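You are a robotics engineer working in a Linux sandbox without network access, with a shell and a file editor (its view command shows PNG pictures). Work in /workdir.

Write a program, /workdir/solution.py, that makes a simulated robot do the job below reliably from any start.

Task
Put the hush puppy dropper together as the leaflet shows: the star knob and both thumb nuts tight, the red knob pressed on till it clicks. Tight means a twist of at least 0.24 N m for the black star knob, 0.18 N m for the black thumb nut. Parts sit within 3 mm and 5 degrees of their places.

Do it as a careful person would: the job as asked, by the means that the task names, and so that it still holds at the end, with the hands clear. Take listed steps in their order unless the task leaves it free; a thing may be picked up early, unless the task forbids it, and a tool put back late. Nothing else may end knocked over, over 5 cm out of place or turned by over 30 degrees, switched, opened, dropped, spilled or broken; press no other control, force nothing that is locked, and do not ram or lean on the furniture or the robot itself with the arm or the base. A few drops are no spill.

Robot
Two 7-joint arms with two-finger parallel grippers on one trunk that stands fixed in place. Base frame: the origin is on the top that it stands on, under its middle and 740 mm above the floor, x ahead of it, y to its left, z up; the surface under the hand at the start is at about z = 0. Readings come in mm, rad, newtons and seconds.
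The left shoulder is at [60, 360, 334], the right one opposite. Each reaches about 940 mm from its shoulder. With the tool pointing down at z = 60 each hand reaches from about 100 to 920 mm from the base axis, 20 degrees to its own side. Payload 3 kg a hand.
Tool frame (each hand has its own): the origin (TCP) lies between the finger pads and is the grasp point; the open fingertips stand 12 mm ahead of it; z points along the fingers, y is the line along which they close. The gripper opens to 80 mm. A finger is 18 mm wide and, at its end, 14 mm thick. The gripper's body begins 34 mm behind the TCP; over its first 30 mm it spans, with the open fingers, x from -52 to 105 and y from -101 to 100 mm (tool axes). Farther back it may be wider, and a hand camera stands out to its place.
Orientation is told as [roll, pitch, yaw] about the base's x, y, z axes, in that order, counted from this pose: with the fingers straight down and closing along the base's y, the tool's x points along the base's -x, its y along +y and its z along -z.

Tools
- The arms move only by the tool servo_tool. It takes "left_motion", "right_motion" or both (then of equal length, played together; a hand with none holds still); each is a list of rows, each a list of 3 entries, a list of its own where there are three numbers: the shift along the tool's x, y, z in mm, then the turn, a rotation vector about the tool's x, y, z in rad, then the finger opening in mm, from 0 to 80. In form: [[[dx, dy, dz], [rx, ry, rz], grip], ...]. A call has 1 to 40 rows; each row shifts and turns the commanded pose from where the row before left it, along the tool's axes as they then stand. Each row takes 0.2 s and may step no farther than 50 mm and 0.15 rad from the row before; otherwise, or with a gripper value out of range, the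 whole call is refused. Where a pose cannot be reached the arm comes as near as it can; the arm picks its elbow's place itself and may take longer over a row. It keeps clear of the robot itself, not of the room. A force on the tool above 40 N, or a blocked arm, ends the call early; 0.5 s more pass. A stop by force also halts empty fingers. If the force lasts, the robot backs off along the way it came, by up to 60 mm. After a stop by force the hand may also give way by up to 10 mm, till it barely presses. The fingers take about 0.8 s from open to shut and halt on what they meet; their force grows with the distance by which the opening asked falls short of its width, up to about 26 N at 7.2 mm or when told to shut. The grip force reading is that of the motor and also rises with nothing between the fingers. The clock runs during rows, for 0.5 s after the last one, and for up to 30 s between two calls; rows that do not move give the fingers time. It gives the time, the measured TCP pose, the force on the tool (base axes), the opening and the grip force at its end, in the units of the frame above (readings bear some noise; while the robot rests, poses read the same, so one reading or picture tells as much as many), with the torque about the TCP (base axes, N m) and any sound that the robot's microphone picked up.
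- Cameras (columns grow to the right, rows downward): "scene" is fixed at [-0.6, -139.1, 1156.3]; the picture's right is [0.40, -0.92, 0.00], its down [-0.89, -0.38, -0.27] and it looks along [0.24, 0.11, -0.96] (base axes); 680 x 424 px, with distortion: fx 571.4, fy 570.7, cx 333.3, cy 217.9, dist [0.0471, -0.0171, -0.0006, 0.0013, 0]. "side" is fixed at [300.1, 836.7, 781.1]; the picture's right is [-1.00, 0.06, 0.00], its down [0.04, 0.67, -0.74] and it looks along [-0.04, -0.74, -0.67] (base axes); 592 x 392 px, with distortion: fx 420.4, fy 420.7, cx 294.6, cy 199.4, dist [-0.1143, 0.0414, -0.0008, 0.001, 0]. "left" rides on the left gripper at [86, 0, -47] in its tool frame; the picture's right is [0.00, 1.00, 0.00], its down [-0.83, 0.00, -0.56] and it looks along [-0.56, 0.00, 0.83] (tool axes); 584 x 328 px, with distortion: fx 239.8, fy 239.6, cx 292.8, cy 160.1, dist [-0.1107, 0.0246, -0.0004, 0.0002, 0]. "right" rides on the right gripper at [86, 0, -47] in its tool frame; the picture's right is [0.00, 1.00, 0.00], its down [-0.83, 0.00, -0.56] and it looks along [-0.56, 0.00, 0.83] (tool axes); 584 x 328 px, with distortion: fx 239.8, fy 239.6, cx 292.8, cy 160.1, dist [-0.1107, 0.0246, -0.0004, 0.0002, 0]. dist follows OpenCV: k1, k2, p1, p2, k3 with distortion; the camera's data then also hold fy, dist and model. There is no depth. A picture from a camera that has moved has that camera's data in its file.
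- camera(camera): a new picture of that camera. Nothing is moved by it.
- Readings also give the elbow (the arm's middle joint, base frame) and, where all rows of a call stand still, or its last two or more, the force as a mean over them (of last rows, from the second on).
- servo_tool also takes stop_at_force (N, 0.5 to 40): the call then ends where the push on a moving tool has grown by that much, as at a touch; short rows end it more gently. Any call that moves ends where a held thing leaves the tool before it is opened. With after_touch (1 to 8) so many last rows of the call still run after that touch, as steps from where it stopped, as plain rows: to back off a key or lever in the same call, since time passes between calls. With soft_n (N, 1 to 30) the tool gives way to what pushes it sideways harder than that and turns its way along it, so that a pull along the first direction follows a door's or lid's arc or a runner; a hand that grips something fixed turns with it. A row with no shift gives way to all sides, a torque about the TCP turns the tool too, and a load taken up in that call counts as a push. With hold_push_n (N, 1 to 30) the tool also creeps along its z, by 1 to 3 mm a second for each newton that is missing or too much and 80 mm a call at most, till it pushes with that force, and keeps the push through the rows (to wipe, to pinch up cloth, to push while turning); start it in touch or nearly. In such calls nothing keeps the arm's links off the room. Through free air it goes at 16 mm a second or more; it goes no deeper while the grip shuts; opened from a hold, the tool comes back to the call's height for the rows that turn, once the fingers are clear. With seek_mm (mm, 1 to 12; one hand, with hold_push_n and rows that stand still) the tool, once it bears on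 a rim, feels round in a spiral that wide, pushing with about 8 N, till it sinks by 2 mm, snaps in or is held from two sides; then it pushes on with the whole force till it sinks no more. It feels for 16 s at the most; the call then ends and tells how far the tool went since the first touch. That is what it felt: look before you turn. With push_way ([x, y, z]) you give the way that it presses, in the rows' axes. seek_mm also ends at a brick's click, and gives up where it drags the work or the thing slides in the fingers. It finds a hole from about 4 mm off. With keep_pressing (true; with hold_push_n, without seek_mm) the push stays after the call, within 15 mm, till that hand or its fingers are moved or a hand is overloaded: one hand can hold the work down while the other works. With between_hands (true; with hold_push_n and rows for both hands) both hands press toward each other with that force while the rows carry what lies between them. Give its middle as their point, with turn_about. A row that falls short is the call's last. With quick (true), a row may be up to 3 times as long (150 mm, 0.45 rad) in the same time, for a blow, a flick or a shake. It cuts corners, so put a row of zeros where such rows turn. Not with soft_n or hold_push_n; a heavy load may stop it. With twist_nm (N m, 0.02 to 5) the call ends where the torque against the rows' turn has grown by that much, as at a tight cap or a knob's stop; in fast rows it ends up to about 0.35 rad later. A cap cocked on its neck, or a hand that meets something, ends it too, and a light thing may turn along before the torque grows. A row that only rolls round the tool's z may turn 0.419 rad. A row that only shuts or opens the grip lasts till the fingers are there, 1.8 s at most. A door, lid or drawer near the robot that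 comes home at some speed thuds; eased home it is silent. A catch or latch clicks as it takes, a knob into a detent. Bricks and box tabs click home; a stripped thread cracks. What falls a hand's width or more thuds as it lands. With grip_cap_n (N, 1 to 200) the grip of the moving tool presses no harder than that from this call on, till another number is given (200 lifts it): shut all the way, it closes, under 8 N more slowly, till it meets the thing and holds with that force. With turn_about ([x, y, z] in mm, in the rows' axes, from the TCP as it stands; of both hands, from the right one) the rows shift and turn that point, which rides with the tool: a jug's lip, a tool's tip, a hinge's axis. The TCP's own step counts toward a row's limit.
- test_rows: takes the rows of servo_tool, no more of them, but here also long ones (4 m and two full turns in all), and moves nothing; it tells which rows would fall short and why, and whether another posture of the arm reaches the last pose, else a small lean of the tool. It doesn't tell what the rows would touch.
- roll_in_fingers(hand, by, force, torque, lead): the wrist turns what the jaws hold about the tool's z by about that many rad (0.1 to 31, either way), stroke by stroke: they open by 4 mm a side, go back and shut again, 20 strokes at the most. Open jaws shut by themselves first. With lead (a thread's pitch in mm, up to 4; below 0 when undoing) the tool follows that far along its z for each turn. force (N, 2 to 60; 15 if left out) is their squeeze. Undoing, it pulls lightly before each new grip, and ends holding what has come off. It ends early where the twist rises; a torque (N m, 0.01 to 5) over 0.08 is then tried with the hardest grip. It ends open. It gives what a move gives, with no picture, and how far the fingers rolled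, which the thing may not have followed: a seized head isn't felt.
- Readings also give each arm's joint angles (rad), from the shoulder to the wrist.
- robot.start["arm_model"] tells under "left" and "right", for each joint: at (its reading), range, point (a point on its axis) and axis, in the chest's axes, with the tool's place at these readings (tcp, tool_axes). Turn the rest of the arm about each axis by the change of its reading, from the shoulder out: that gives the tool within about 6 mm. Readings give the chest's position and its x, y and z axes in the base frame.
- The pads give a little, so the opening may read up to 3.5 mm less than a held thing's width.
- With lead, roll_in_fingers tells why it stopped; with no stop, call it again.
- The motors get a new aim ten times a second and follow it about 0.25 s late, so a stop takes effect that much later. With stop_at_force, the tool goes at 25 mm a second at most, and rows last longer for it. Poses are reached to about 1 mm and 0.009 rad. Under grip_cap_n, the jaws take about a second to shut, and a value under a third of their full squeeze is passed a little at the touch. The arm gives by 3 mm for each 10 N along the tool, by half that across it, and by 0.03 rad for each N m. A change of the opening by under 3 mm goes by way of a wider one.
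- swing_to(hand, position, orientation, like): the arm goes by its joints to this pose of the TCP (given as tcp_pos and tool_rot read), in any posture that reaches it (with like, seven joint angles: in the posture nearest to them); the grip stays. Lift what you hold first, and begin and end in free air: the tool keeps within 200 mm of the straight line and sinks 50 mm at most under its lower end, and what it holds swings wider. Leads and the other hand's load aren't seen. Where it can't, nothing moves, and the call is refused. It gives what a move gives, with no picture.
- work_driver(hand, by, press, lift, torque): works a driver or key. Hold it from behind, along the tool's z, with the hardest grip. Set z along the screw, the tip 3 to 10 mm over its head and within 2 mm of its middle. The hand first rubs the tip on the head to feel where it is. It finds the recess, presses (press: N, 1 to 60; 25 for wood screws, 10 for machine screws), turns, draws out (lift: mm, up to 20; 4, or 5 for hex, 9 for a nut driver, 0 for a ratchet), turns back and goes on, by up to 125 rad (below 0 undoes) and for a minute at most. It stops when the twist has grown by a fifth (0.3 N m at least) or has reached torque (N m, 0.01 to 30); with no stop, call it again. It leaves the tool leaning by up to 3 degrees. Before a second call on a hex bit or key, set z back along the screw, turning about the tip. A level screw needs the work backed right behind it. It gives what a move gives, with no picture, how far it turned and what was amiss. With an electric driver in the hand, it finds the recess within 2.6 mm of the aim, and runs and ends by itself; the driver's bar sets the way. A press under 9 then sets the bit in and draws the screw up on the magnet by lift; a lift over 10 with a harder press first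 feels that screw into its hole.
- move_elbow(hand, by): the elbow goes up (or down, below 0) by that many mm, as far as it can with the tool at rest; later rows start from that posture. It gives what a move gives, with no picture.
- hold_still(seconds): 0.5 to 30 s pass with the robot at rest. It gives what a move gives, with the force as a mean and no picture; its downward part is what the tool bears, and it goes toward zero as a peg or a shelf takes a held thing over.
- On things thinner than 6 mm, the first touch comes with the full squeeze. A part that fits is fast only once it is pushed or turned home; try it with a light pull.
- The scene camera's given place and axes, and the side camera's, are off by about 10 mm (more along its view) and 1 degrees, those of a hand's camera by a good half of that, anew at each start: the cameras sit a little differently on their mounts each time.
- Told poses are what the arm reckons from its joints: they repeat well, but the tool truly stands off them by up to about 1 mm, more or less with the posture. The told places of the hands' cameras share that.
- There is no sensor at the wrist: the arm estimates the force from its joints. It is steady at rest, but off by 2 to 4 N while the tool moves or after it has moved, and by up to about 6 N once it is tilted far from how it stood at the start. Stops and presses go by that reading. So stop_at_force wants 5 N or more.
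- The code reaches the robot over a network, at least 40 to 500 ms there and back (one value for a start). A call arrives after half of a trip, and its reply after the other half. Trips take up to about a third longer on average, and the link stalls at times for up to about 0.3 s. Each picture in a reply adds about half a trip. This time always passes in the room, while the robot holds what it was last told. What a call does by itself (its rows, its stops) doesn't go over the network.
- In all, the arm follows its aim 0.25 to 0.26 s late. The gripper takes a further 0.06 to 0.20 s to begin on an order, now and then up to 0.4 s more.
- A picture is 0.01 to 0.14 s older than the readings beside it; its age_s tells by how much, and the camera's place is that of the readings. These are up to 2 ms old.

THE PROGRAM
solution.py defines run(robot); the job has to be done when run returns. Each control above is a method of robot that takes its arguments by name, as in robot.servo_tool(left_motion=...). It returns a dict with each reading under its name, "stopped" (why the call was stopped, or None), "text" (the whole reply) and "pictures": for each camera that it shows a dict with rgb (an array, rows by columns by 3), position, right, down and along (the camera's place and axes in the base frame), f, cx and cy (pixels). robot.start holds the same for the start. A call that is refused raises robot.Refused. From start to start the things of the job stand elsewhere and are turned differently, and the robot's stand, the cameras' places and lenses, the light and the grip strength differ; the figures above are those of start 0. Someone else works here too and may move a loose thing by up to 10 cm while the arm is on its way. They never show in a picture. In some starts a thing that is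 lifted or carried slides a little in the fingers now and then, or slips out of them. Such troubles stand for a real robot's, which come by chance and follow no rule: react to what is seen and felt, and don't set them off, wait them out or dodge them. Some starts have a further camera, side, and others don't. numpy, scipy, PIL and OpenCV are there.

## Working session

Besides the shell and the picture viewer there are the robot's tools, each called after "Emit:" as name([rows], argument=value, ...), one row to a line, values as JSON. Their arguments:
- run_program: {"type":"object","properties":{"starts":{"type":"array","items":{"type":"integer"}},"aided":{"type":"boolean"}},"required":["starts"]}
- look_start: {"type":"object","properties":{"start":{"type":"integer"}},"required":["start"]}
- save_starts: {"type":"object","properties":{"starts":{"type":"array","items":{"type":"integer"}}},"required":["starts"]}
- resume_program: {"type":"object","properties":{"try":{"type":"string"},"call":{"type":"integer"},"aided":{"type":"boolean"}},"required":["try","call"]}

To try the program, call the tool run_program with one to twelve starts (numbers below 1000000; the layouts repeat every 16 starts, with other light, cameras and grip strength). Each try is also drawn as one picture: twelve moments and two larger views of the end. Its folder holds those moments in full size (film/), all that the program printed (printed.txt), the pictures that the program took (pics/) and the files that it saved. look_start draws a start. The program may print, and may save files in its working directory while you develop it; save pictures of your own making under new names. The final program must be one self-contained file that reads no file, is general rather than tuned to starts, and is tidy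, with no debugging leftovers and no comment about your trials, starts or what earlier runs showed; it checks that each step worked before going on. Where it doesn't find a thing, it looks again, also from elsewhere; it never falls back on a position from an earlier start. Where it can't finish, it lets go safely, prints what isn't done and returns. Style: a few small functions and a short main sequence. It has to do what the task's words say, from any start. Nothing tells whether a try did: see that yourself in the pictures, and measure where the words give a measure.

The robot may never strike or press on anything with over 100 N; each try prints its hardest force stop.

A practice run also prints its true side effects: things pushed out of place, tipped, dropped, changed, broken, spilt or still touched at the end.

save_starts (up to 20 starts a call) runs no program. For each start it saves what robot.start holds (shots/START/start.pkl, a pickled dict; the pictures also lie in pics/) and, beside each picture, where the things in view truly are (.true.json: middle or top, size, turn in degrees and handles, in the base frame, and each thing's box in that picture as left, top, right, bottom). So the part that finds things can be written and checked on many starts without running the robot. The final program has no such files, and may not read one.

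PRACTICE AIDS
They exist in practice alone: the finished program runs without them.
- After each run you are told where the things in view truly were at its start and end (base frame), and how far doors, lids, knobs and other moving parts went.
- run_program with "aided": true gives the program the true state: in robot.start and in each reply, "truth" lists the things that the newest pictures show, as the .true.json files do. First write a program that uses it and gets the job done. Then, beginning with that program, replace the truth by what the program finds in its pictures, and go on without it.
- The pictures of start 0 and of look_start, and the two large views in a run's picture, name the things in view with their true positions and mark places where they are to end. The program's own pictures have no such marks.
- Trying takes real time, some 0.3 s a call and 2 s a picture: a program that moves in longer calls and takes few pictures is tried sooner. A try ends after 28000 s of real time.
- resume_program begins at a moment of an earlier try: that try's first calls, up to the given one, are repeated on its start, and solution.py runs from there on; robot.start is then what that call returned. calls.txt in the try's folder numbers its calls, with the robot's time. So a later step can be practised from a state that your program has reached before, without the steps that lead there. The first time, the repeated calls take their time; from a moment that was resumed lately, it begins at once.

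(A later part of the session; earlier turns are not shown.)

```bash
cd /workdir && cat src/60_plan*
```

```text
# ---------------------------------------------------------------- grasps

TILTS = np.radians([*range(-180, 180, 15), -38, -22, 22, 38])


class Hold:
    """A way of gripping a kind of part.

    places lists (point, closing direction, cost) in the part's frame, depths how far the TCP may stay
    behind such a point. The fingers come with the opening and close to about the width, within the
    limits; they still get a grip if a touch stops them early by no more than the shortfall.
    """

    def __init__(self, kind, places, depths, width, opening, shortfall=4.5, limits=None):
        self.kind, self.places, self.depths = kind, places, depths
        self.width, self.opening, self.shortfall = width, float(opening), shortfall
        self.limits = limits or (max(width - 6, width / 2), width + 4)

    @cached_property
    def grasps(self):
        """The tool poses in the part's frame, and their costs."""
        boxes, found = hand_boxes(self.width + 6, self.opening), []
        for (point, closing, cost), tilt, depth in product(self.places, TILTS, self.depths):
            along = -Y if closing[2] else -Z
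            pose = frame(np.column_stack([np.cross(closing, along), closing, along]), point)
            pose = pose @ turn(tilt * Y) @ shift(-depth * Z)
            if (along[2] or abs(tilt) < 0.1) and hand_gaps(boxes, pose, SHAPES[self.kind].skin).min() > 0.1:
                found.append((pose, cost + 2 * abs(tilt) + 0.15 * abs(depth - self.depths[0])))
        return [np.array(column) for column in zip(*found)]


def across(*heights):
    return [((0, 0, height), X, 0.4 * rank) for rank, height in enumerate(heights)]


def both_ways(places):
    return [(point, sign * closing, cost) for point, closing, cost in places for sign in (1, -1)]


def radial(radius, height, middle, turns):
    ways = [apply(turn((middle + angle) * Z), X) for angle in turns]
    return both_ways([(radius * way + height * Z, way, abs(angle)) for way, angle in zip(ways, turns)])


HOLDS = [
    Hold("cup", across(18), (0, 5, 9), 55.6, 68),
    Hold("arm", both_ways([((0, y, 9), X, abs(y - 44) / 15) for y in (34, 44, 58, 72)]), (4.5, 7), 35.8, 48),
    Hold("arm", both_ways([((x, 0, 9), Y, 4) for x in (-39, 39)]), (4.5, 7), 19.6, 30),
    Hold("star knob", radial(0.6, 20, 0, [0]), (0, 5, 9), 35.5, 47),
    Hold("star knob", both_ways([((0, 0, 20), apply(turn(a * Z), X), 3) for a in (-0.21, 0.21)]), (0, 5, 9), 35.5, 47),
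    Hold("nozzle", across(39), (9, 5, 0), 46, 57),
    Hold("nozzle", [((0, 0, 52), X, 3)], (4, 8), 30, 38),
    Hold("ring", radial(18.6, 2.5, 0, [0]), (11,), 8.7, 21),
    Hold("hopper", radial(50.5, 68, np.pi / 2, (0, 0.35, -0.35, 0.7, -0.7, 0.95, -0.95)), (0, 5), 3, 22, 12),
    Hold("plunger", across(104), (0, 4, 7), 12, 32),
    Hold("plunger", [((0, 0, z), X, 4) for z in (44, 70, 90, 110)], (3, 7, 10), 12, 24),
    Hold("spring", across(27, 20), (5, 0, 9), 19.4, 31),
    Hold("spring", [((0, 0, 16.2), Z, 3)], (5, 9, 12, 14), 32.5, 43),
    Hold("bridge", [((x, 0, 5), Y, abs(x) / 20) for x in (0, 18, -18)], (8,), 24, 38),
    Hold("bridge", [((x, 0, 5), Y, 4 + abs(x) / 20) for x in range(-75, 76, 25)], (8, 11), 24, 34),
    Hold("bridge", [((x, 0, 5), Z, 4 + abs(x) / 20) for x in range(-60, 61, 40)], (5, 12), 10, 22),
    Hold("thumb nut", across(9), (5, 7, 9, 11), 27.6, 38),
    Hold("red knob", across(22.4), (0, 4), 32, 43),
]
SYMMETRY = {"arm": 1, "hopper": 2, "bridge": 2, "star knob": 5}
STAND_OFF = 80
PARKS = {"left": shift((290, 660, CEILING)) @ turn(0.9 * Z) @ DOWN, "right": shift((340, -385, CEILING)) @ DOWN}
Plan = namedtuple("Plan", "cost arm hold pose grasp direct")


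def usual_hold(kind):
    return next(hold for hold in HOLDS if hold.kind == kind)


def spins(kind):
    """The turns about its own axis that leave a part as it was."""
    return turn(np.outer(angles(SYMMETRY.get(kind, 24)), Z))


@cache
def final_lean(kind, degrees):
    """The lean at which a part comes to rest when it is set down with about this one."""
    def height(angle):
        part = Part(kind, turn(np.radians(angle) * X))
        return part.centre[2] - part.skin[:, 2].min()

    degrees = 5 * round(degrees / 5) + 5
    while (lower := min((degrees, degrees - 5, degrees + 5), key=height)) != degrees:
        degrees = lower
    return np.radians(abs(degrees))


def toppled(part):
    """The part as it comes to rest when it is let go on its lowest point."""
    angle = lean(part.pose) - final_lean(part.kind, round(np.degrees(lean(part.pose))))
    return part.moved(turn(angle * unit(np.cross(part.pose[:3, 2], Z)), part.skin[part.skin[:, 2].argmin()]))


def ways_down(part, may_turn):
    """Costs and poses for letting a part go over the origin. The more upright it will stand, the better."""
    degrees, ways = np.round(np.degrees(lean(part.pose)), -1), []
    leans = {(max(degrees - righting, 0), 0) for righting in (0, 45, 60, 75, 180)}
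    if degrees > 140:
        # To turn a part over, the hand has to lie so flat that it cannot get quite down to the table.
        leans |= {(100, 10), (90, 10), (90, 22), (85, 34), (75, 44)}
    poses = [(pose, gap) for angle, gap in leans for pose in attitudes({angle, -angle}, 12)]
    for pose, gap in poses if may_turn else [(pose @ part.pose, 0) for pose in attitudes([0], 12)]:
        held = Part(part.kind, pose)
        final, turned = lean(toppled(held).pose), norm(turn_vector(pose @ inverse(part.pose)))
        cost = 6 * np.sqrt(final) + 9 * (final > 2) + 2 * abs(final - lean(pose)) + 0.3 * turned + gap / 10
        ways.append((cost, shift(-np.append(held.centre[:2], held.skin[:, 2].min() - 0.5 - gap)) @ pose))
    return ways


# ---------------------------------------------------------------- planning

class Planner:
    """Chooses arms, grasps and ways through the room."""

    def __init__(self, arms, room):
        self.arms, self.room = arms, room
        self.parks = {arm: PARKS[arm.side] for arm in arms}

    def other(self, arm):
        return self.arms[arm is self.arms[0]]

    @cache
    def rest_of_robot(self, arm):
        """Spheres (middle, radius) for the trunk and the other arm when it is parked."""
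        other = self.other(arm)
        parked = np.column_stack([other.spheres(other.postures(self.parks[other][None])[0])[0], SPHERE_RADII])
        posts = [(*other.points[0, :2], 330, 78), (-60, 0, 800, 25), (0, 0, 130, 22)]
        return np.vstack([parked, [(x, y, z, radius) for x, y, top, radius in posts for z in range(0, top, 60)]])

    def spare_room(self, arm, joints):
        """For each posture: how far the arm stays from the rest of the robot."""
        robot = self.rest_of_robot(arm)
        gaps = (cdist(arm.spheres(joints).reshape(-1, 3), robot[:, :3]) - robot[:, 3]).min(1)
        return (gaps.reshape(len(joints), -1) - SPHERE_RADII).min(1)

    def strain(self, arm, joints):
        """A cost for each posture from the arm's joint limits and the room that its links need."""
        costs = np.exp(-arm.spare_angles(joints) / 0.15).sum(1) + np.exp(3 - 5 * joints[:, 3]) + 0.3 * joints[:, 2] ** 2
        links, spare = arm.link_points(joints), self.spare_room(arm, joints)
        solid = np.vstack([self.room.skins()[::5], self.room.unseen[self.room.risk > 1]])
        gaps = np.minimum(cKDTree(solid).query(links, distance_upper_bound=200)[0], links[..., 2] - 8).min(1)
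        costs += gap_cost((gaps - 62) / 25) + gap_cost((arm.elbow_edge(joints) - RIGHT_WALL) / 25)
        return costs + 3 * np.exp(-spare / 20) + BLOCKED * (spare < -25)

    def reaching(self, arm, tools):
        joints, reached = arm.postures(tools)
        return np.where(reached, self.strain(arm, joints), np.inf)

    def effort(self, arm, hold, tools, without):
        """A cost for each tool pose of going there, gripping or letting go, and leaving again."""
        shape, tools = tools.shape[:-2], tools.reshape(-1, 4, 4)
        costs, back = np.where(lean(tools) > 1.4, 0.0, np.inf), tools @ shift(-STAND_OFF * Z)
        for poses, share, penalty in ((tools, 1, np.inf), (back, 0.3, np.inf), (shift(50 * Z) @ tools, 0.3, np.inf),
                                      (shift(50 * Z) @ back, 0.1, 3), (shift(100 * Z) @ back, 0.1, 3)):
            for measure in (lambda some: self.room.crowding(some, hold.width, hold.opening, without),
                            lambda some: self.reaching(arm, some)):
                if (possible := costs < BLOCKED).any():
                    more = measure(poses[possible])
                    costs[possible] += np.where(more < BLOCKED, share * more, penalty)
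        return costs.reshape(shape)

    def seating(self, arm, hold, grasps, seat, without=None):
        """For each grasp: the cost of seating the part with it, and the part's best pose on the seat."""
        targets = seat @ spins(hold.kind)
        costs = np.full((len(grasps), len(targets)), np.inf)
        usable = lean(grasps) > (np.pi - 0.15 if hold.kind == "ring" else 1.4)
        costs[usable] = self.effort(arm, hold, targets @ grasps[usable, None], without)
        return costs.min(1), targets[costs.argmin(1)]

    def fitter(self, part, seat):
        """The least cost of seating a part that lies handy, and the arm that has it."""
        hold = usual_hold(part.kind)
        grasps, costs = (column[hold.grasps[1] < 1.9] for column in hold.grasps)
        return cheapest((min(20, *self.seating(arm, hold, grasps, seat, part)[0] + costs), arm) for arm in self.arms)

    def resting(self, arm, hold, grasps, part, fitter):
        """Poses in which the part could be put down for the fitting arm, and their costs with each grasp."""
        spots, targets, prices = self.room.free_spots(part.shape.radius + 22, part), [np.eye(4)], [np.inf]
        places = np.array([arm.points[0], fitter.points[0], part.centre, self.room.seated[0].pose[:3, 3]])
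        to_arm, to_fitter, to_part, to_dropper = cdist(places[:, :2], spots[:, :2])
        awkward = ((to_arm - 470) / 300) ** 4 + ((to_fitter - 470) / 160) ** 4 + 2 * (to_part < 60) + to_part / 100
        awkward += 3 * np.exp(-(self.room.distance_to_tall(spots, part) / 90) ** 2)
        awkward += 6 * np.exp(-(to_dropper / 130) ** 2)
        ways = ways_down(part, may_turn=bool(hold.places))
        for _ in range(min(4, len(spots))):
            spot, price = spots[awkward.argmin()], awkward.min()
            awkward[norm(spots - spot, axis=1) < 70] += 10
            targets += [shift(spot) @ pose for _, pose in ways]
            prices += [price + cost for cost, _ in ways]
        return np.array(targets), self.effort(arm, hold, np.array(targets) @ grasps[:, None], part) + prices

    def best_rest(self, arm, seat, otherwise):
        """The pose in which to put the held part down; if it stays lying, so that it can be seated from there."""
        part, hold = arm.load.moved(arm.pose), usual_hold(arm.load.kind)
        _, fitter = self.fitter(part, seat)
        targets, [costs] = self.resting(arm, arm.hold, inverse(arm.load.pose)[None], part, fitter)
        grasps = hold.grasps[0][self.seating(fitter, hold, hold.grasps[0], seat)[0] < 8]
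        best, least = otherwise, BLOCKED
        for cost, target in sorted(zip(costs, targets), key=lambda option: option[0]):
            if cost + 1 > least:
                break
            if lean(target) > 1.2:
                cost += self.picks(fitter, hold, grasps, Part(part.kind, target), [])[0].min(initial=12)
            if cost < least:
                best, least = target, cost
        print("put down", least, best[:3, 3], np.degrees(lean(best)))  # dev
        return best

    def short_hop(self, plan, part):
        """The tool poses of a short, low way that takes a part to a level spot, and that of its landing."""
        tool, spots = part.pose @ plan.grasp, self.room.free_spots(part.shape.radius + 10, part)
        offsets = spots - part.pose[:3, 3]
        offsets = offsets[np.argsort(norm(offsets, axis=1))[:200:5]]
        costs = self.effort(plan.arm, plan.hold, shift(offsets + Z) @ tool, part) + norm(offsets, axis=1) / 100
        ways = shift(np.linspace(0, offsets * (1, 1, 0), 6, axis=1) + 14 * Z)
        costs += self.room.crowding((ways @ tool).reshape(-1, 4, 4), 0, 70, part).reshape(len(ways), -1).max(1)
        best = costs.argmin()
        print("hop", offsets[best], costs[best])  # dev
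        return (ways @ tool)[best, [0, -1]], shift(offsets[best] + 2 * Z) @ tool

    def pick_costs(self, arm, hold, tools, part, avoid):
        """For each tool pose: the cost of picking the part up with it, higher if one like it has failed."""
        costs = self.effort(arm, hold, tools, part) + 0.5 * (np.pi - lean(tools)) ** 2
        for failed in avoid:
            change = inverse(failed.pose @ failed.grasp) @ tools
            costs += 4 * (failed.arm is arm) * (norm(change[..., :3, 3], axis=-1) < 20) * (change.trace(0, -2, -1) > 3.8)
        return costs

    def picks(self, arm, hold, grasps, part, avoid):
        """For each grasp: the cost of picking the part up with it, and the part's pose that goes with it."""
        poses = part.pose @ spins(part.kind)
        if part.kind in REVERSIBLE:
            poses = np.concatenate([poses, poses @ turn(np.pi * X, part.shape.centre)])
        costs = self.pick_costs(arm, hold, poses @ grasps[:, None], part, avoid)
        return costs.min(1), poses[costs.argmin(1)]

    def makeshift(self, arm, part, avoid):
        """A plan that grips a small part anyhow across its middle, only to get it out of a tight place."""
        hold = Hold(part.kind, [], [], 1.2 * part.shape.radius, 2 * part.shape.radius + 8, limits=(2, 80))
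        tilts = turn(list(product((0, 0.2, -0.2), (0, 0.2, -0.2, 0.45, -0.45, 0.75, -0.75), [0]))) @ DOWN
        tools = np.vstack([shift(part.centre + rise * Z) @ turn(heading * Z) @ tilts
                           for rise, heading in product((0, 5, 9, 13), angles(24))])
        askew = np.sin(np.pi * abs(tools[:, :3, 1] @ part.pose[:3, 2]))
        costs = self.pick_costs(arm, hold, tools, part, avoid) + (tools[:, 2, 3] - part.centre[2]) / 4 + 2 * askew
        return Plan(costs.min() + AWKWARD, arm, hold, part.pose, inverse(part.pose) @ tools[costs.argmin()], False)

    def access(self, part, *more_things):
        """The least cost of picking a part up, were these things in the room as well."""
        hold = usual_hold(part.kind)
        self.room.fixtures += more_things
        cost = min(self.picks(arm, hold, hold.grasps[0], part, [])[0].min() for arm in self.arms)
        self.room.fixtures = [thing for thing in self.room.fixtures if thing not in more_things]
        return cost

    def choose(self, part, seat, avoid):
        """The best plan for picking a part up: to seat it directly or else to put it down handier first."""
        least, fitter = self.fitter(part, seat)
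        holds, plans = [hold for hold in HOLDS if hold.kind == part.kind], []
        for hold, limit in [(holds[0], 1.9), *product(holds, [np.inf])]:
            grasps, costs = (column[hold.grasps[1] < limit] for column in hold.grasps)
            for arm in self.arms:
                picks, poses = self.picks(arm, hold, grasps, part, avoid)
                direct, staged = np.full((2, len(grasps)), np.inf)
                able = picks < BLOCKED
                direct[able] = (picks + costs)[able] + self.seating(arm, hold, grasps[able], seat, part)[0]
                to_beat = min([BLOCKED, *direct] + [plan.cost for plan in plans])
                if limit == np.inf and picks.min() + least + 3 < to_beat:
                    few = np.argsort(picks + costs / 2)[:min(12, able.sum())]
                    _, rests = self.resting(arm, hold, grasps[few], part, fitter)
                    staged[few] = (picks + costs / 2)[few] + rests.min(1) + least + 3
                totals = np.minimum(direct, staged)
                best = totals.argmin()
                plans.append(Plan(totals[best], arm, hold, poses[best], grasps[best], direct[best] < staged[best]))
            if cheapest(plans).cost < least + 3:
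                break
        if cheapest(plans).cost > AWKWARD and part.shape.radius < 36:
            plans += [self.makeshift(arm, part, avoid) for arm in self.arms]
        plan = cheapest(plans)  # dev
        print("choose", part.kind, plan.arm.side, "total %.1f" % plan.cost, "direct" if plan.direct else "STAGED" if plan.hold.places else "MAKESHIFT", "fitter", fitter.side, "%.1f" % least, "tilt %.0f world %.0f" % (np.degrees(np.pi - lean(plan.grasp)), np.degrees(np.pi - lean(plan.pose @ plan.grasp))), plan.grasp[:3, 3].round())  # dev
        return cheapest(plans)

    def grasp_pose(self, plan, part):
        """The tool pose for a plan's grasp, leant a little aside if the robot's own body is in the way."""
        tool = part.pose @ plan.grasp
        tools = turn(np.outer((0, 1, -1, 2, -2, 3, -3), 0.013 * tool[:3, 1]), tool[:3, 3] - 200 * Z) @ tool
        free = self.room.crowding(tools, plan.hold.width, plan.hold.opening, part) < BLOCKED
        for option in (tool, *tools[1:][free[1:]]):
            if plan.arm.can_follow(option):
                return option
        raise Setback(f"the {part.kind} is out of reach")

    def free_share(self, arm, joints, stroke):
        """For each posture: the share of a stroke of the wrist that is likely to be free."""
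        rolled = (joints[:, None] + np.linspace(0, arm.sense * stroke * np.eye(7)[6], 16)).reshape(-1, 7)
        chances = expit((self.spare_room(arm, rolled) - 5) / 5) * expit((arm.spare_angles(rolled)[:, 6] - 0.3) / 0.1)
        return chances.reshape(len(joints), -1).cumprod(1).mean(1)

    def handiest(self, tools, stroke=0, avoid=()):
        """The best arm and the best of these tool poses from which to roll the wrist by this angle."""
        options = []
        for arm in self.arms:
            costs = sum(self.reaching(arm, shift(rise * Z) @ tools) for rise in (0, 40, STAND_OFF))
            costs += 3 * self.is_parked(arm) - 16 * self.free_share(arm, arm.postures(tools)[0], stroke)
            costs += sum(6 * (norm(tools - tool, axis=(1, 2)) < 1) for failed, tool in avoid if failed is arm)
            options.append((costs.min(), arm, tools[costs.argmin()]))
        return cheapest(options)[1:]

    def way_cost(self, arm, courses):
        """A cost for each of several ways, which are given as rows of postures."""
        joints = courses[:, 1:].reshape(-1, 7)
        tools = arm.chain(joints)[0]
        costs = self.strain(arm, joints) + self.room.crowding(tools, 0, max(arm.width, arm.opening) + 10)
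        costs += BLOCKED * (arm.spare_angles(joints).min(1) < 0.101)
        if arm.load:
            skins = np.array([apply(tool, arm.load.skin[:300]) for tool in tools])
            costs += gap_cost(cKDTree(self.room.obstacles()).query(skins, distance_upper_bound=30)[0].min(1) / 8 - 0.4)
        costs = costs.reshape(len(courses), -1)
        return costs.mean(1) + 5 * (costs.max(1) > BLOCKED)

    def is_free(self, arm, goal):
        way = np.array([arm.pose, *steps(arm.pose, goal, 8, 0.06)])
        return self.way_cost(arm, arm.track(way[None], arm.joints))[0] < 4 and arm.can_follow(goal)

    def overhead(self, arm, tools):
        """The tool poses, each raised until it is well above everything."""
        rises = np.minimum(np.maximum(self.room.headroom(tools, arm.load), 0), CEILING - tools[:, 2, 3])
        return shift(np.outer(rises, Z)) @ tools

    def way_up(self, arm, pose, joints):
        """A pose above everything that lies on a free straight line from this one, and the posture there."""
        options = []
        for reach, rightings in ((0, [0]), (90, [0, 0.5]), (160, [0.5, 1])):
            ends = [shift((*offset, reach)) @ pose @ turn(righting * np.cross(Z, -pose[2, :3]))
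                    for offset in circle(reach, angles(8 if reach else 1)) for righting in rightings]
            tops = self.overhead(arm, np.array(ends))
            courses = arm.track(np.array([between(pose, top, np.linspace(0, 1, 17) ** 1.5) for top in tops]), joints)
            costs = np.where(arm.postures(tops)[1], self.way_cost(arm, courses) + reach / 300, np.inf)
            options += zip(costs, tops, courses[:, -1])
            cost, top, posture = cheapest(options)
            if cost < 1.8:
                break
        return top, posture

    def crossings(self, arm, goal, posture):
        """Ways over everything to a pose. Each has three stretches; in the second only the wrist rolls."""
        first, fractions, ways = arm.postures(arm.pose[None])[0][0], np.linspace(0, 1, 13), []
        first[6] += 2 * np.pi * round((arm.joints - first)[6] / 2 / np.pi)
        low = min(arm.pose[2, 3], goal[2, 3])
        for (ahead, height), share in product(((0, low), (0, 300), (420, low)), (0.75, 0.5, 1, 0.25, 0)):
            joints = np.tile(first + share * (posture - first), (len(fractions), 1))
            joints[:, 6] = np.linspace(first[6], posture[6], len(fractions))
            roll = arm.chain(joints)[0]
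            roll[:, 0, 3], roll[:, 2, 3] = max(roll[0, 0, 3], ahead), height
            way = np.vstack([between(arm.pose, roll[0], fractions), roll, between(roll[-1], goal, fractions)])
            slopes = cdist(way[:, :2, 3], way[:, :2, 3])
            way[1:-1, 2, 3] = (self.overhead(arm, way)[:, 2, 3] - slopes).max(1)[1:-1]
            ways.append(way)
        return np.split(np.array(ways), 3, axis=1)

    def cruise(self, arm, goal, posture):
        """Crosses in rows, as long swings stray from their line; a swing rolls the wrist on the spot."""
        there, roll, onward = self.crossings(arm, goal, posture)
        before, after = arm.track(there, arm.joints), arm.track(onward[:, ::-1], posture)[:, ::-1]
        courses = np.hstack([before, np.linspace(before[:, -1], after[:, 0], 13, axis=1), after])
        costs = self.way_cost(arm, courses) + np.linspace(0, 0.6, len(courses))
        costs += np.interp([arm.elbow_edge(course).min() - RIGHT_WALL for course in courses], (5, 20, 45), (3, 1, 0))
        # A swing cannot untwist an upper arm that stands upright.
        costs += 3 * abs(after[:, 0, 2] - before[:, -1, 2]) / (1 + (after[:, 0, 1] / 0.08) ** 4)
        choices = np.argsort(costs)[:(costs < costs.min() + 2).sum()]
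        way = next((way for way in choices if arm.can_follow(*there[way], *roll[way], *onward[way])), None)
        if way is None and costs.min() > 5:
            raise Setback(f"the {arm.side} arm finds no way")
        way = choices[0] if way is None else way
        print("cruise", arm.side, way, "%.1f" % costs[way], np.array([there[way, 0], roll[way, 0], goal])[:, :3, 3].round().tolist(), (after[way, 0] - before[way, -1]).round(1))  # dev
        arm.glide(*there[way, 1:], step=45)
        try:
            arm.swing(roll[way, -1], after[way, 0])
        except Refusal:
            arm.glide(*roll[way])
        arm.glide(*onward[way, 1:], step=45)

    def is_parked(self, arm):
        return norm(arm.pose - self.parks[arm]) < 10

    def park(self, arm):
        if not self.is_parked(arm):
            self.travel(arm, self.parks[arm])

    def travel(self, arm, goal):
        """Takes a hand to a pose in free air: straight if that is short or high, and free; else over everything."""
        if goal is not self.parks[arm]:
            self.park(self.other(arm))
        posture = arm.postures(goal[None])[0][0]
        way = steps(arm.pose, goal, 20, np.pi)
        simple = len(way) < 3 or self.room.headroom(way, arm.load).max() < 10
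        if not (simple and abs(posture - arm.joints).max() < 0.7 and self.is_free(arm, goal)):
            arm.glide(self.way_up(arm, arm.pose, arm.joints)[0])
            self.cruise(arm, *self.way_up(arm, goal, posture))
        if norm(goal - arm.pose) > 3:
            arm.glide(goal)
```

```bash
cd /workdir && cat src/70_work*
```

```text
# ---------------------------------------------------------------- the work

def view_pose(x, y, heading, slant, distance=390):
    """The tool pose from which the camera looks at a place on the table, slanted towards the heading."""
    pose = turn(heading * Z) @ turn((0.6 - slant) * Y) @ DOWN
    return shift((x, y, 0) - apply(pose @ MOUNT, distance * Z)) @ pose


SURVEY = {
    "left": [(330, 480, 0, 0), (320, 560, 1.3, 0.35), (330, 250, 0.9, 0.3), (450, 150, -0.3, 0.5),
             (400, 480, -0.7, 0.3), (400, 400, -1.6, 0), (200, 100, -1, 0), (230, 150, -2.8, 0.6)],
    "right": [(330, -360, 0, 0), (410, -360, -1, 0.38), (475, -80, 0.3, 0.5), (450, -250, 1.6, 0),
              (200, 0, 1, 0), (280, 230, 1.6, 0.45), (310, -150, 2.8, 0.6)],
}

# A part goes to a place in the frame of the part that bears it. It enters the assembly at one height
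# above that place and is let go at another, from which it falls, is screwed down or is pressed home.
Step = namedtuple("Step", "kind bearer place entry release")
STEPS = [
    Step("cup", "stand", (0, 0, 16), 5, 0),
    Step("arm", "stand", (0, 0, 88), 16, 0),
    Step("star knob", "stand", (0, 105, 104), 13, 8),
    Step("nozzle", "arm", (0, 0, -18), 34, 0),
    Step("ring", "nozzle", (0, 0, 42), 14, 15),
    Step("hopper", "arm", (0, 0, 29), 15, 0),
    Step("plunger", "hopper", (0, 0, -12), 75, 0),
    Step("spring", "plunger", (0, 0, 60), 68, 8),
    Step("bridge", "hopper", (0, 0, 80), 37, 0),
    Step("thumb nut", "hopper", (70, 0, 90), 13, 5),
    Step("thumb nut", "hopper", (-70, 0, 90), 13, 5),
    Step("red knob", "bridge", (0, 0, 24), 12, 1),
]
# A thread's pitch, the hand's height over the seat and its stroke, and the twist in N m that counts as tight.
Thread = namedtuple("Thread", "pitch height stroke twist")
THREADS = {"star knob": Thread(1.5, 24, 1.2 * np.pi, 0.24), "thumb nut": Thread(1.0, 18, 4 / 3 * np.pi, 0.18)}
TRIES = 16


class Workshop:
    """The robot at work."""

    def __init__(self, robot):
        readings = dict(robot.start)
        self.arms, self.room = [Arm(robot, side, readings) for side in ("left", "right")], Room()
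        self.planner = Planner(self.arms, self.room)
        self.travel, self.random = self.planner.travel, np.random.default_rng(0)
        self.step, self.taken_at, self.doubted = STEPS[0], None, []

    def tour(self, arm):
        """An arm's pictures of the table; once its camera is calibrated, from a little elsewhere each time."""
        views, scatter = [], np.multiply((25, 25, 0.2, 0.05), arm.mount is not MOUNT)
        for aim in SURVEY[arm.side]:
            poses = np.array([view_pose(*self.random.normal(aim, share * scatter)) for share in (1, 1, 1, 0)])
            costs = self.planner.reaching(arm, poses)
            try:
                self.travel(arm, poses[costs <= costs[-1] + 0.1][0])
                views.append(arm.look())
            except Setback as setback:
                print(f"A view was left out: {setback}")
        return views

    def survey(self):
        """Looks over the whole table and finds the parts that are still needed."""
        room, views = self.room, []
        for arm in self.arms:
            seen = self.tour(arm)
            if arm.mount is MOUNT:
                arm.mount, arm.cast = calibrate(seen), colour_cast(seen)
                print("mount", arm.side, arm.mount[:3, 3], arm.cast.round(2).tolist()); keep("mount", arm.side, arm.mount)  # dev
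            views += [View(view.picture, view.tool, view.opening, arm.mount, arm.cast) for view in seen]
        self.follow_stand(views)
        earlier, room.loose = room.loose, []
        self.find_missing(views, earlier)
        for part in earlier:
            if self.lacking(part.kind) and not overlap(part, room.things()):
                room.loose.append(part)
        self.add_pegs()
        room.chart(views)

    def lacking(self, kind):
        needed = ["stand"] + [step.kind for step in STEPS]
        return needed.count(kind) - sum(part.kind == kind for part in self.room.things())

    def follow_stand(self, views):
        """Moves the assembly if it is not seen where it was, but clearly elsewhere."""
        seated = self.room.seated
        if seated and support(seated, views) < 0.3:
            changes = [stand.pose @ inverse(seated[0].pose) for _, stand in find("stand", views, [])]
            options = [(support([part.moved(change) for part in seated], views), change) for change in changes]
            print("follow stand", support(seated, views), [(round(s, 2), c[:3, 3]) for s, c in ranked(options)[:1]])  # dev
            move(seated, ranked([(0.38, np.eye(4)), *options])[0][1])

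    def find_missing(self, views, earlier=()):
        """Adds the best match for each part that is lacking; one that has led nowhere before comes last."""
        room = self.room
        chances = np.where(room.once_bare == room.once_bare.any(), 1, 0.3)
        for kind in [kind for kind in LOOKS for _ in range(self.lacking(kind))]:
            matches = find(kind, views, room.loose + room.seated, [*earlier, *self.doubted[-1:]], chances)
            matches += [(0.8 * score, part) for score, part in self.find_on_seat(kind, views, room.seated)]
            least, options = LOOKS[kind].sure * (0.62 if kind == self.step.kind else 0.72), []
            for score, part in matches:
                score *= room.lookup(chances, part.centre) ** 0.2
                doubts = sum(other.kind == kind and norm(other.centre - part.centre) < 25 for other in self.doubted)
                options += [(score * 0.85 ** doubts, part)] if score > least else []
            for score, part in ranked(options)[:1]:
                print("found", kind, "%.2f" % score, versus(part))  # dev
                (room.seated if kind == "stand" else room.loose).append(part)

    def doubt(self, part):
        self.room.loose.remove(part)
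        self.doubted.append(part)

    def find_on_seat(self, kind, views, others):
        """Poses on or just over its place that the part now being fitted could have, each with its likeness."""
        if kind != self.step.kind or not self.room.seated:
            return []
        seats = [self.seat(self.step, height) for height in {0, self.step.release}]
        turns = angles(20)[:4] if kind == "star knob" else [0]
        parts = [settle(Part(kind, seat @ turn(angle * Z)), views, others) for seat, angle in product(seats, turns)]
        return [(likeness(part, views, others), part) for part in parts if self.sits(part, self.step.release)]

    def sits(self, part, height):
        """Whether this is the part being fitted and on its place, or not much more than this height above it."""
        seats = self.seat(self.step) @ spins(part.kind)
        x, y, z = part.centre - apply(seats[norm(seats - part.pose, axis=(1, 2)).argmin()], part.shape.centre)
        highest = 3.5 + height * (part.kind != "ring")
        return part.kind == self.step.kind and np.hypot(x, y) < 4 and -4 < z < highest and lean(part.pose) < 0.17

    def add_pegs(self):
        """The yellow pegs hardly show on their board, so they are placed by the parts that sit on them."""
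        origins = {part.kind: part.pose[:3, 3] for part in self.room.loose}
        if not self.room.fixtures and {"ring", "plunger"} <= set(origins):
            x, y, _ = origins["plunger"] - origins["ring"]
            if abs(np.hypot(x, y) - np.hypot(85, 80)) < 5:
                heading = np.arctan2(y, x) - np.arctan2(80, 85)
                self.room.fixtures.append(Part("pegs", shift((*origins["ring"][:2], 8)) @ turn(heading * Z)))

    def next_step(self, kind):
        return [step for step in STEPS if step.kind == kind][sum(part.kind == kind for part in self.room.seated)]

    def bearer(self, step):
        return next((part for part in self.room.seated if part.kind == step.bearer), None)

    def seat(self, step, height=0):
        base = self.bearer(step).pose if self.bearer(step) else self.seat(self.next_step(step.bearer))
        return base @ shift(step.place + height * Z)

    def look_round(self, arm, spread, count=2):
        """So many pictures from places round the hand's pose, and a last one from the pose itself."""
        home, views = arm.pose, []
        sideways = unit(home[:3, 1] * (1, 1, 0))
        for way in (sideways, -sideways, np.cross(sideways, Z), np.cross(Z, sideways)):
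            goal = shift(spread * (way + 0.3 * Z)) @ home
            if len(views) < count and self.planner.is_free(arm, goal):
                arm.glide(goal)
                views.append(arm.look())
        arm.glide(home)
        return views + [arm.look()]

    def measure_loose(self, part, views, others):
        """The part fitted to close views. The coils of a lying spring do not tell its height, but the floor does."""
        part = settle(part, views, others, (10, 6, 4, 3, 2))
        if lean(part.pose) > 0.1 or likeness(part, views, others) < 0.85 * LOOKS[part.kind].sure:
            spot = np.array([*part.centre[:2], part.skin[:, 2].min() - 8])
            rivals = match(part.kind, spot, LOOKS[part.kind].rests, views, others)
            _, part = ranked([(likeness(part, views, others) + 0.07, part), *rivals])[0]
        flat = self.room.grounded(part)
        if part.kind == "spring" and abs(part.pose[2, 2]) < 0.1 and part.centre[2] < flat.centre[2] + 3:
            return flat.moved(fit([flat], views, (15, 15, 1e-3, 1e-4, 1e-4, 0.5), others))
        return part

    def approach(self, step, avoid):
        """Brings a hand close to a loose part and measures it there; gives it and, if it needs one, a plan."""
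        for tolerance in (1.5, 2.5, 4, 6):
            if not any(part.kind == step.kind for part in self.room.loose):
                self.survey()
            part = next((part for part in self.room.loose if part.kind == step.kind), None)
            if part is None:
                raise Setback(f"the {step.kind} is not to be seen")
            if self.sits(part, step.release):
                return part, None
            plan = self.planner.choose(part, self.seat(step, step.release), avoid)
            if not plan.cost < BLOCKED:
                self.doubt(part)
                raise Setback(f"no hand can get at the {part.kind}")
            avoid.append(plan)
            plan.arm.opening = 80.0
            self.travel(plan.arm, plan.pose @ plan.grasp @ shift(-STAND_OFF * Z))
            views, others = self.look_round(plan.arm, 60, 3), self.room.things(part)
            seen = self.measure_loose(Part(part.kind, plan.pose), views, others)
            print("seen", part.kind, "%.2f" % likeness(seen, views, others), seen.centre - part.centre, versus(seen)); keep("seen", seen.kind, seen.pose)  # dev
            if likeness(seen, views, others) < 0.65 * LOOKS[part.kind].sure:
                self.doubt(part)
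                self.find_missing(views)
            else:
                moved, part.pose = norm(seen.skin - Part(part.kind, plan.pose).skin, axis=1).max(), seen.pose
                if moved < (6 if plan.cost < 6 else tolerance):
                    return part, plan
            avoid.pop()
        raise Setback(f"the {step.kind} is not where it seemed to be")

    def take_hold(self, part, plan):
        arm, tool = plan.arm, self.planner.grasp_pose(plan, part)
        arm.straddle(plan.hold, tool)
        arm.shut()
        print("gripped", arm.width, arm.reading("grasp_force"), arm.reading("ft_force"))  # dev
        arm.load = part.moved(shift(-(inverse(arm.pose) @ tool)[1, 3] * Y) @ inverse(arm.pose))
        self.room.loose.remove(part)
        self.taken_at, arm.readings["sounds"] = part.pose, ""

    def let_go(self, arm):
        """Opens the fingers and backs off."""
        if arm.load:
            self.room.loose.insert(0, arm.load.moved(arm.pose))
        arm.load = None
        arm.grip(arm.hold.opening)
        arm.hold = None
        arm.glide(arm.pose @ shift(-np.clip(CEILING - arm.pose[2, 3], 0, STAND_OFF) * Z), step=12)
        arm.opening = 80.0

    def put_down(self, arm):
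        """Sets the held part on a free spot from which it can be fitted."""
        step = self.next_step(arm.load.kind)
        target = self.planner.best_rest(arm, self.seat(step, step.release), self.taken_at)
        self.travel(arm, shift(50 * Z) @ target @ inverse(arm.load.pose))
        arm.measure_load(arm.look())
        arm.glide(shift(20 * Z) @ target @ inverse(arm.load.pose), step=10)
        arm.feel(shift(-4 * Z) @ target @ inverse(arm.load.pose), 5)
        self.let_go(arm)
        if target is not self.taken_at:
            self.room.loose[0] = self.room.grounded(toppled(self.room.loose[0]))

    def free_hands(self):
        for arm in self.arms:
            if arm.load:
                self.put_down(arm)
            elif arm.hold:
                self.let_go(arm)

    def adjust(self, parts, views, slack, reaches=(4, 3, 2)):
        """Corrects the poses of parts that move as one."""
        change = fit(parts, views, slack, [other for other in self.room.things() if other not in parts], reaches)
        print("  adjust", parts[0].kind, len(parts), apply(change, parts[-1].centre) - parts[-1].centre, "%.2f" % support([p.moved(change) for p in parts], views, [other for other in self.room.things() if other not in parts]), versus(parts[0].moved(change)))  # dev
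        move(parts, change)

    def measure_assembly(self, step, views):
        """Measures the whole assembly, then the part that bears this step, as the parts have some play."""
        seated = self.room.seated
        move(seated, shift(-seated[0].pose[2, 3] * Z))
        self.adjust(seated, views, (5, 5, 1e-3, 1e-4, 1e-4, 0.05), (8, 5, 4))
        self.adjust(seated, views, (2, 2, 0.5, 1e-4, 1e-4, 0.02), (3, 2))
        self.follow_stand(views)
        slack = (2, 2, 0.3, 0.05, 0.05, 1e-4) if step.bearer == "plunger" else (0.7, 0.7, 0.2, 1e-4, 1e-4, 0.01)
        self.adjust([self.bearer(step)], views, slack)
        keep("assembly", [(p.kind, p.pose) for p in self.room.seated])  # dev

    def insert(self, arm, step):
        """Lowers the held part onto its place."""
        seat = self.seat(step, step.release)
        [cost], [target] = self.planner.seating(arm, arm.hold, inverse(arm.load.pose)[None], seat)
        if not cost < BLOCKED:
            raise Setback(f"the {step.kind} cannot be seated as it is held")

        def above(height):
            return self.seat(step, height) @ inverse(seat) @ target @ inverse(arm.load.pose)

        def is_in():
            print("felt", (arm.pose - above(0))[:3, 3], arm.reading("ft_force"))  # dev
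            return (arm.pose - above(step.release))[2, 3] < 4.5

        self.travel(arm, above(step.entry + 40))
        # The part's place between the pads is known least well along them, so later attempts aim to either side.
        for aside in shift(np.outer((0, 0, 2, -2), np.cross(arm.pose[:3, 1], Z))):
            views = self.look_round(arm, 45)
            arm.measure_load(views[-1])
            self.measure_assembly(step, views)
            arm.glide(aside @ above(step.entry + 14), step=15)
            arm.glide(aside @ above(step.entry + 6), step=4)
            arm.feel(aside @ above(step.release - 3))
            if not is_in():
                arm.push(10, seek_mm=3)
            if is_in():
                return
            arm.glide(shift((above(step.entry + 40) - arm.pose)[2, 3] * Z) @ arm.pose, step=8)
        raise Setback(f"the {step.kind} does not go in")

    def inspect(self, arm, step, part, height=0):
        """Looks whether a part sits on its place, or at most at this height above it."""
        views, others = self.look_round(arm, 50), self.room.things(part)
        self.measure_assembly(step, views)
        seen = settle(part, views, others)
        matches = [(likeness(seen, views, others), seen)] + self.find_on_seat(part.kind, views, others)
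        score, seen = max(matches, key=lambda found: found[0] + 0.05 * self.sits(found[1], height))
        part.pose = seen.pose
        print("seated", part.kind, (part.pose - self.seat(step))[:3, 3], "%.2f" % score, versus(part)); keep("seated", part.kind, part.pose)  # dev
        return score > 0.45 * LOOKS[part.kind].sure and self.sits(part, height)

    def lift(self, part, plan):
        self.take_hold(part, plan)
        plan.arm.glide(shift(50 * Z) @ plan.arm.pose, step=10)
        plan.arm.measure_load(plan.arm.look())

    def make_room(self, step, avoid):
        """Moves a part away that this step's part would shut in; tells whether there was none."""
        coming = Part(step.kind, self.seat(step))
        for part in self.room.loose:
            near = part.kind != step.kind and norm((part.centre - coming.centre)[:2]) < 220
            if near and self.planner.access(part, coming) > self.planner.access(part) + 2.5:
                print("make room", part.kind, part.centre)  # dev
                self.room.loose.sort(key=lambda other: other is not part)
                self.lift(*self.approach(self.next_step(part.kind), avoid))
                return False
        return True

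    def place(self, step, avoid):
        """Takes the step's part one move nearer to its place; tells whether it is there."""
        part, plan = self.approach(step, avoid)
        if not plan:
            self.room.loose.remove(part)
            self.room.seated.append(part)
            return True
        arm = plan.arm
        if part.kind == "ring" and any(norm(part.centre - pegs.pose[:3, 3]) < 15 for pegs in self.room.fixtures):
            # The peg inside the ring leaves the fingers only its very edge, so it is first moved to a level spot.
            way, landing = self.planner.short_hop(plan, part)
            self.take_hold(part, plan)
            avoid.pop()
            arm.glide(*way, step=10)
            arm.feel(landing, 5)
            self.let_go(arm)
            return False
        self.lift(part, plan)
        avoid.pop()
        if not plan.direct:
            return False
        self.insert(arm, step)
        self.let_go(arm)
        if not self.inspect(arm, step, self.room.loose[0], step.release):
            raise Setback(f"the {step.kind} does not sit right")
        self.room.seated.append(self.room.loose.pop(0))
        return True

    def tighten(self, step, avoid):
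        """Screws the part that was placed last down, stroke by stroke, until it resists with the wanted twist."""
        part, thread, hold, seat = self.room.seated[-1], THREADS[step.kind], usual_hold(step.kind), self.seat(step)
        grasps = hold.grasps[0][hold.grasps[1] < 0.01]
        grasps[:, 2, 3] = thread.height
        tools = shift(seat[:3, 3]) @ turn(turn_vector(part.pose) * Z) @ spins(part.kind) @ grasps[:, None]
        arm, start = self.planner.handiest(tools.reshape(-1, 4, 4), thread.stroke, avoid)
        axis, period, snug = apply(inverse(start), seat[:3, 3]), 2 * np.pi / len(spins(part.kind)), False
        # The reading of the twist is rough, so more is asked for than is needed; less so if the pads keep slipping.
        twist = thread.twist * np.interp(len(avoid), (1, 4), (1.9, 1.45))
        avoid.append((arm, start))
        arm.opening = hold.opening
        self.travel(arm, shift(40 * Z) @ start)
        arm.straddle(hold, start)
        [share] = self.planner.free_share(arm, arm.joints[None], thread.stroke)
        stroke = period * int(share * thread.stroke / period + 0.3)
        for _ in range(24):
            arm.shut()
            probe("shut", arm, part)  # dev
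            if snug and arm.roll(1.0, thread.pitch, axis, 0.05, twist_nm=twist):
                probe("tight", arm, part)  # dev
                self.let_go(arm)
                return self.inspect(arm, step, part)
            snug = not snug and arm.roll(stroke, thread.pitch, axis, twist_nm=0.25)
            probe(f"turn {bool(snug)}", arm, part)  # dev
            arm.grip(hold.opening)
            angle = (turn_vector(inverse(start) @ arm.pose)[2] + 1) % (2 * np.pi) - 1
            if not snug and angle < 0.9 - period / 2:
                raise Setback(f"the hand has no room to turn the {part.kind}")
            back = period * round(angle / period)
            arm.roll(-back, thread.pitch, axis)
            arm.glide(start @ turn((angle - back) * Z, axis))
        raise Setback(f"the {part.kind} does not get tight")

    def square_up(self, step):
        """Takes hold of the bridge and swings the arm, which has play on its peg, over the middle of the stand."""
        stand, bridge, hold = self.room.seated[0], self.bearer(step), usual_hold("bridge")
        swinging = [part for part in self.room.seated if part.kind not in ("stand", "cup", "star knob")]
        arm, tool = self.planner.handiest(bridge.pose @ spins("bridge") @ shift(13 * Z) @ DOWN)
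        grasp = inverse(bridge.pose) @ tool
        self.travel(arm, shift(STAND_OFF * Z) @ tool)
        for tolerance in (1.3, 1.8, 2.4, 3):
            views = self.look_round(arm, 60)
            for parts in ([stand], swinging):
                self.adjust(parts, views, (5, 5, 1e-3, 1e-4, 1e-4, 0.05), (8, 5, 3, 2))
            offset = (inverse(stand.pose) @ bridge.pose)[0, 3]
            print("Q offset %.1f" % offset, truth_now())  # dev
            if abs(offset) < tolerance:
                return True
            swing = turn(-offset / 105 * Z, apply(stand.pose, 105 * Y))
            arm.straddle(hold, bridge.pose @ grasp)
            arm.shut()
            # Turning a little too far at first takes up the play of the hopper on its pins.
            arm.glide(swing @ arm.pose @ turn(0.03 * np.sign(offset) * Z), swing @ arm.pose, step=0.5)
            self.let_go(arm)
            move(swinging, swing)
        return False

    def press_home(self, step):
        """Presses the knob down with the shut fingers, no harder than it takes to make it click."""
        part = self.room.seated[-1]
        crown = (*part.centre[:2], self.seat(step, 50)[2, 3])
        arm, top = self.planner.handiest(shift(crown) @ spins(part.kind) @ DOWN)
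        self.travel(arm, shift(45 * Z) @ top)
        arm.grip(0)
        arm.glide(shift(12 * Z) @ top, step=10)
        arm.feel(shift(-6 * Z) @ top, 8)
        probe(f"touch {arm.sounds}", arm, part)  # dev
        for force in (13, 19, 25):
            if not arm.heard_click():
                arm.push(force, 10)
                probe(f"press {force} {arm.sounds}", arm, part)  # dev
        arm.glide(shift(45 * Z) @ top, step=10)
        arm.opening = 80.0
        return self.inspect(arm, step, part) and arm.heard_click()

    def persist(self, action, step, *more):
        """Repeats an action until it has worked."""
        for _ in range(TRIES):
            try:
                self.free_hands()
                if action(step, *more):
                    return
            except Setback as setback:
                print(f"Setback with the {step.kind}: {setback}")
        raise Setback(f"the {step.kind} could not be fitted")

    def find_stand(self, _step):
        if not self.room.seated:
            self.survey()
        return bool(self.room.seated)

    def assemble(self, step):
        self.step = step
        self.persist(self.find_stand, step)
        if step.kind in ("arm", "hopper"):
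            self.persist(self.make_room, step, [])
        elif step.kind == "red knob":
            self.persist(self.square_up, step)
        self.persist(self.place, step, [])
        if step.kind in THREADS:
            self.persist(self.tighten, step, [])
        elif step.kind == "red knob":
            self.persist(self.press_home, step)

    def stand_clear(self):
        """Puts down what is still held and takes the hands away from the work."""
        try:
            self.free_hands()
            for arm in self.arms:
                self.planner.park(arm)
        except Setback as setback:
            print(f"The hands are not parked: {setback}")


def run(robot):
    workshop, to_do = Workshop(robot), list(STEPS)
    try:
        while to_do:
            workshop.assemble(to_do[0])
            to_do.pop(0)
        print("The dropper is assembled.")
    except Setback as setback:
        print(f"Stopped, as {setback}. Not done: {', '.join(step.kind for step in to_do)}.")
    workshop.stand_clear()
```

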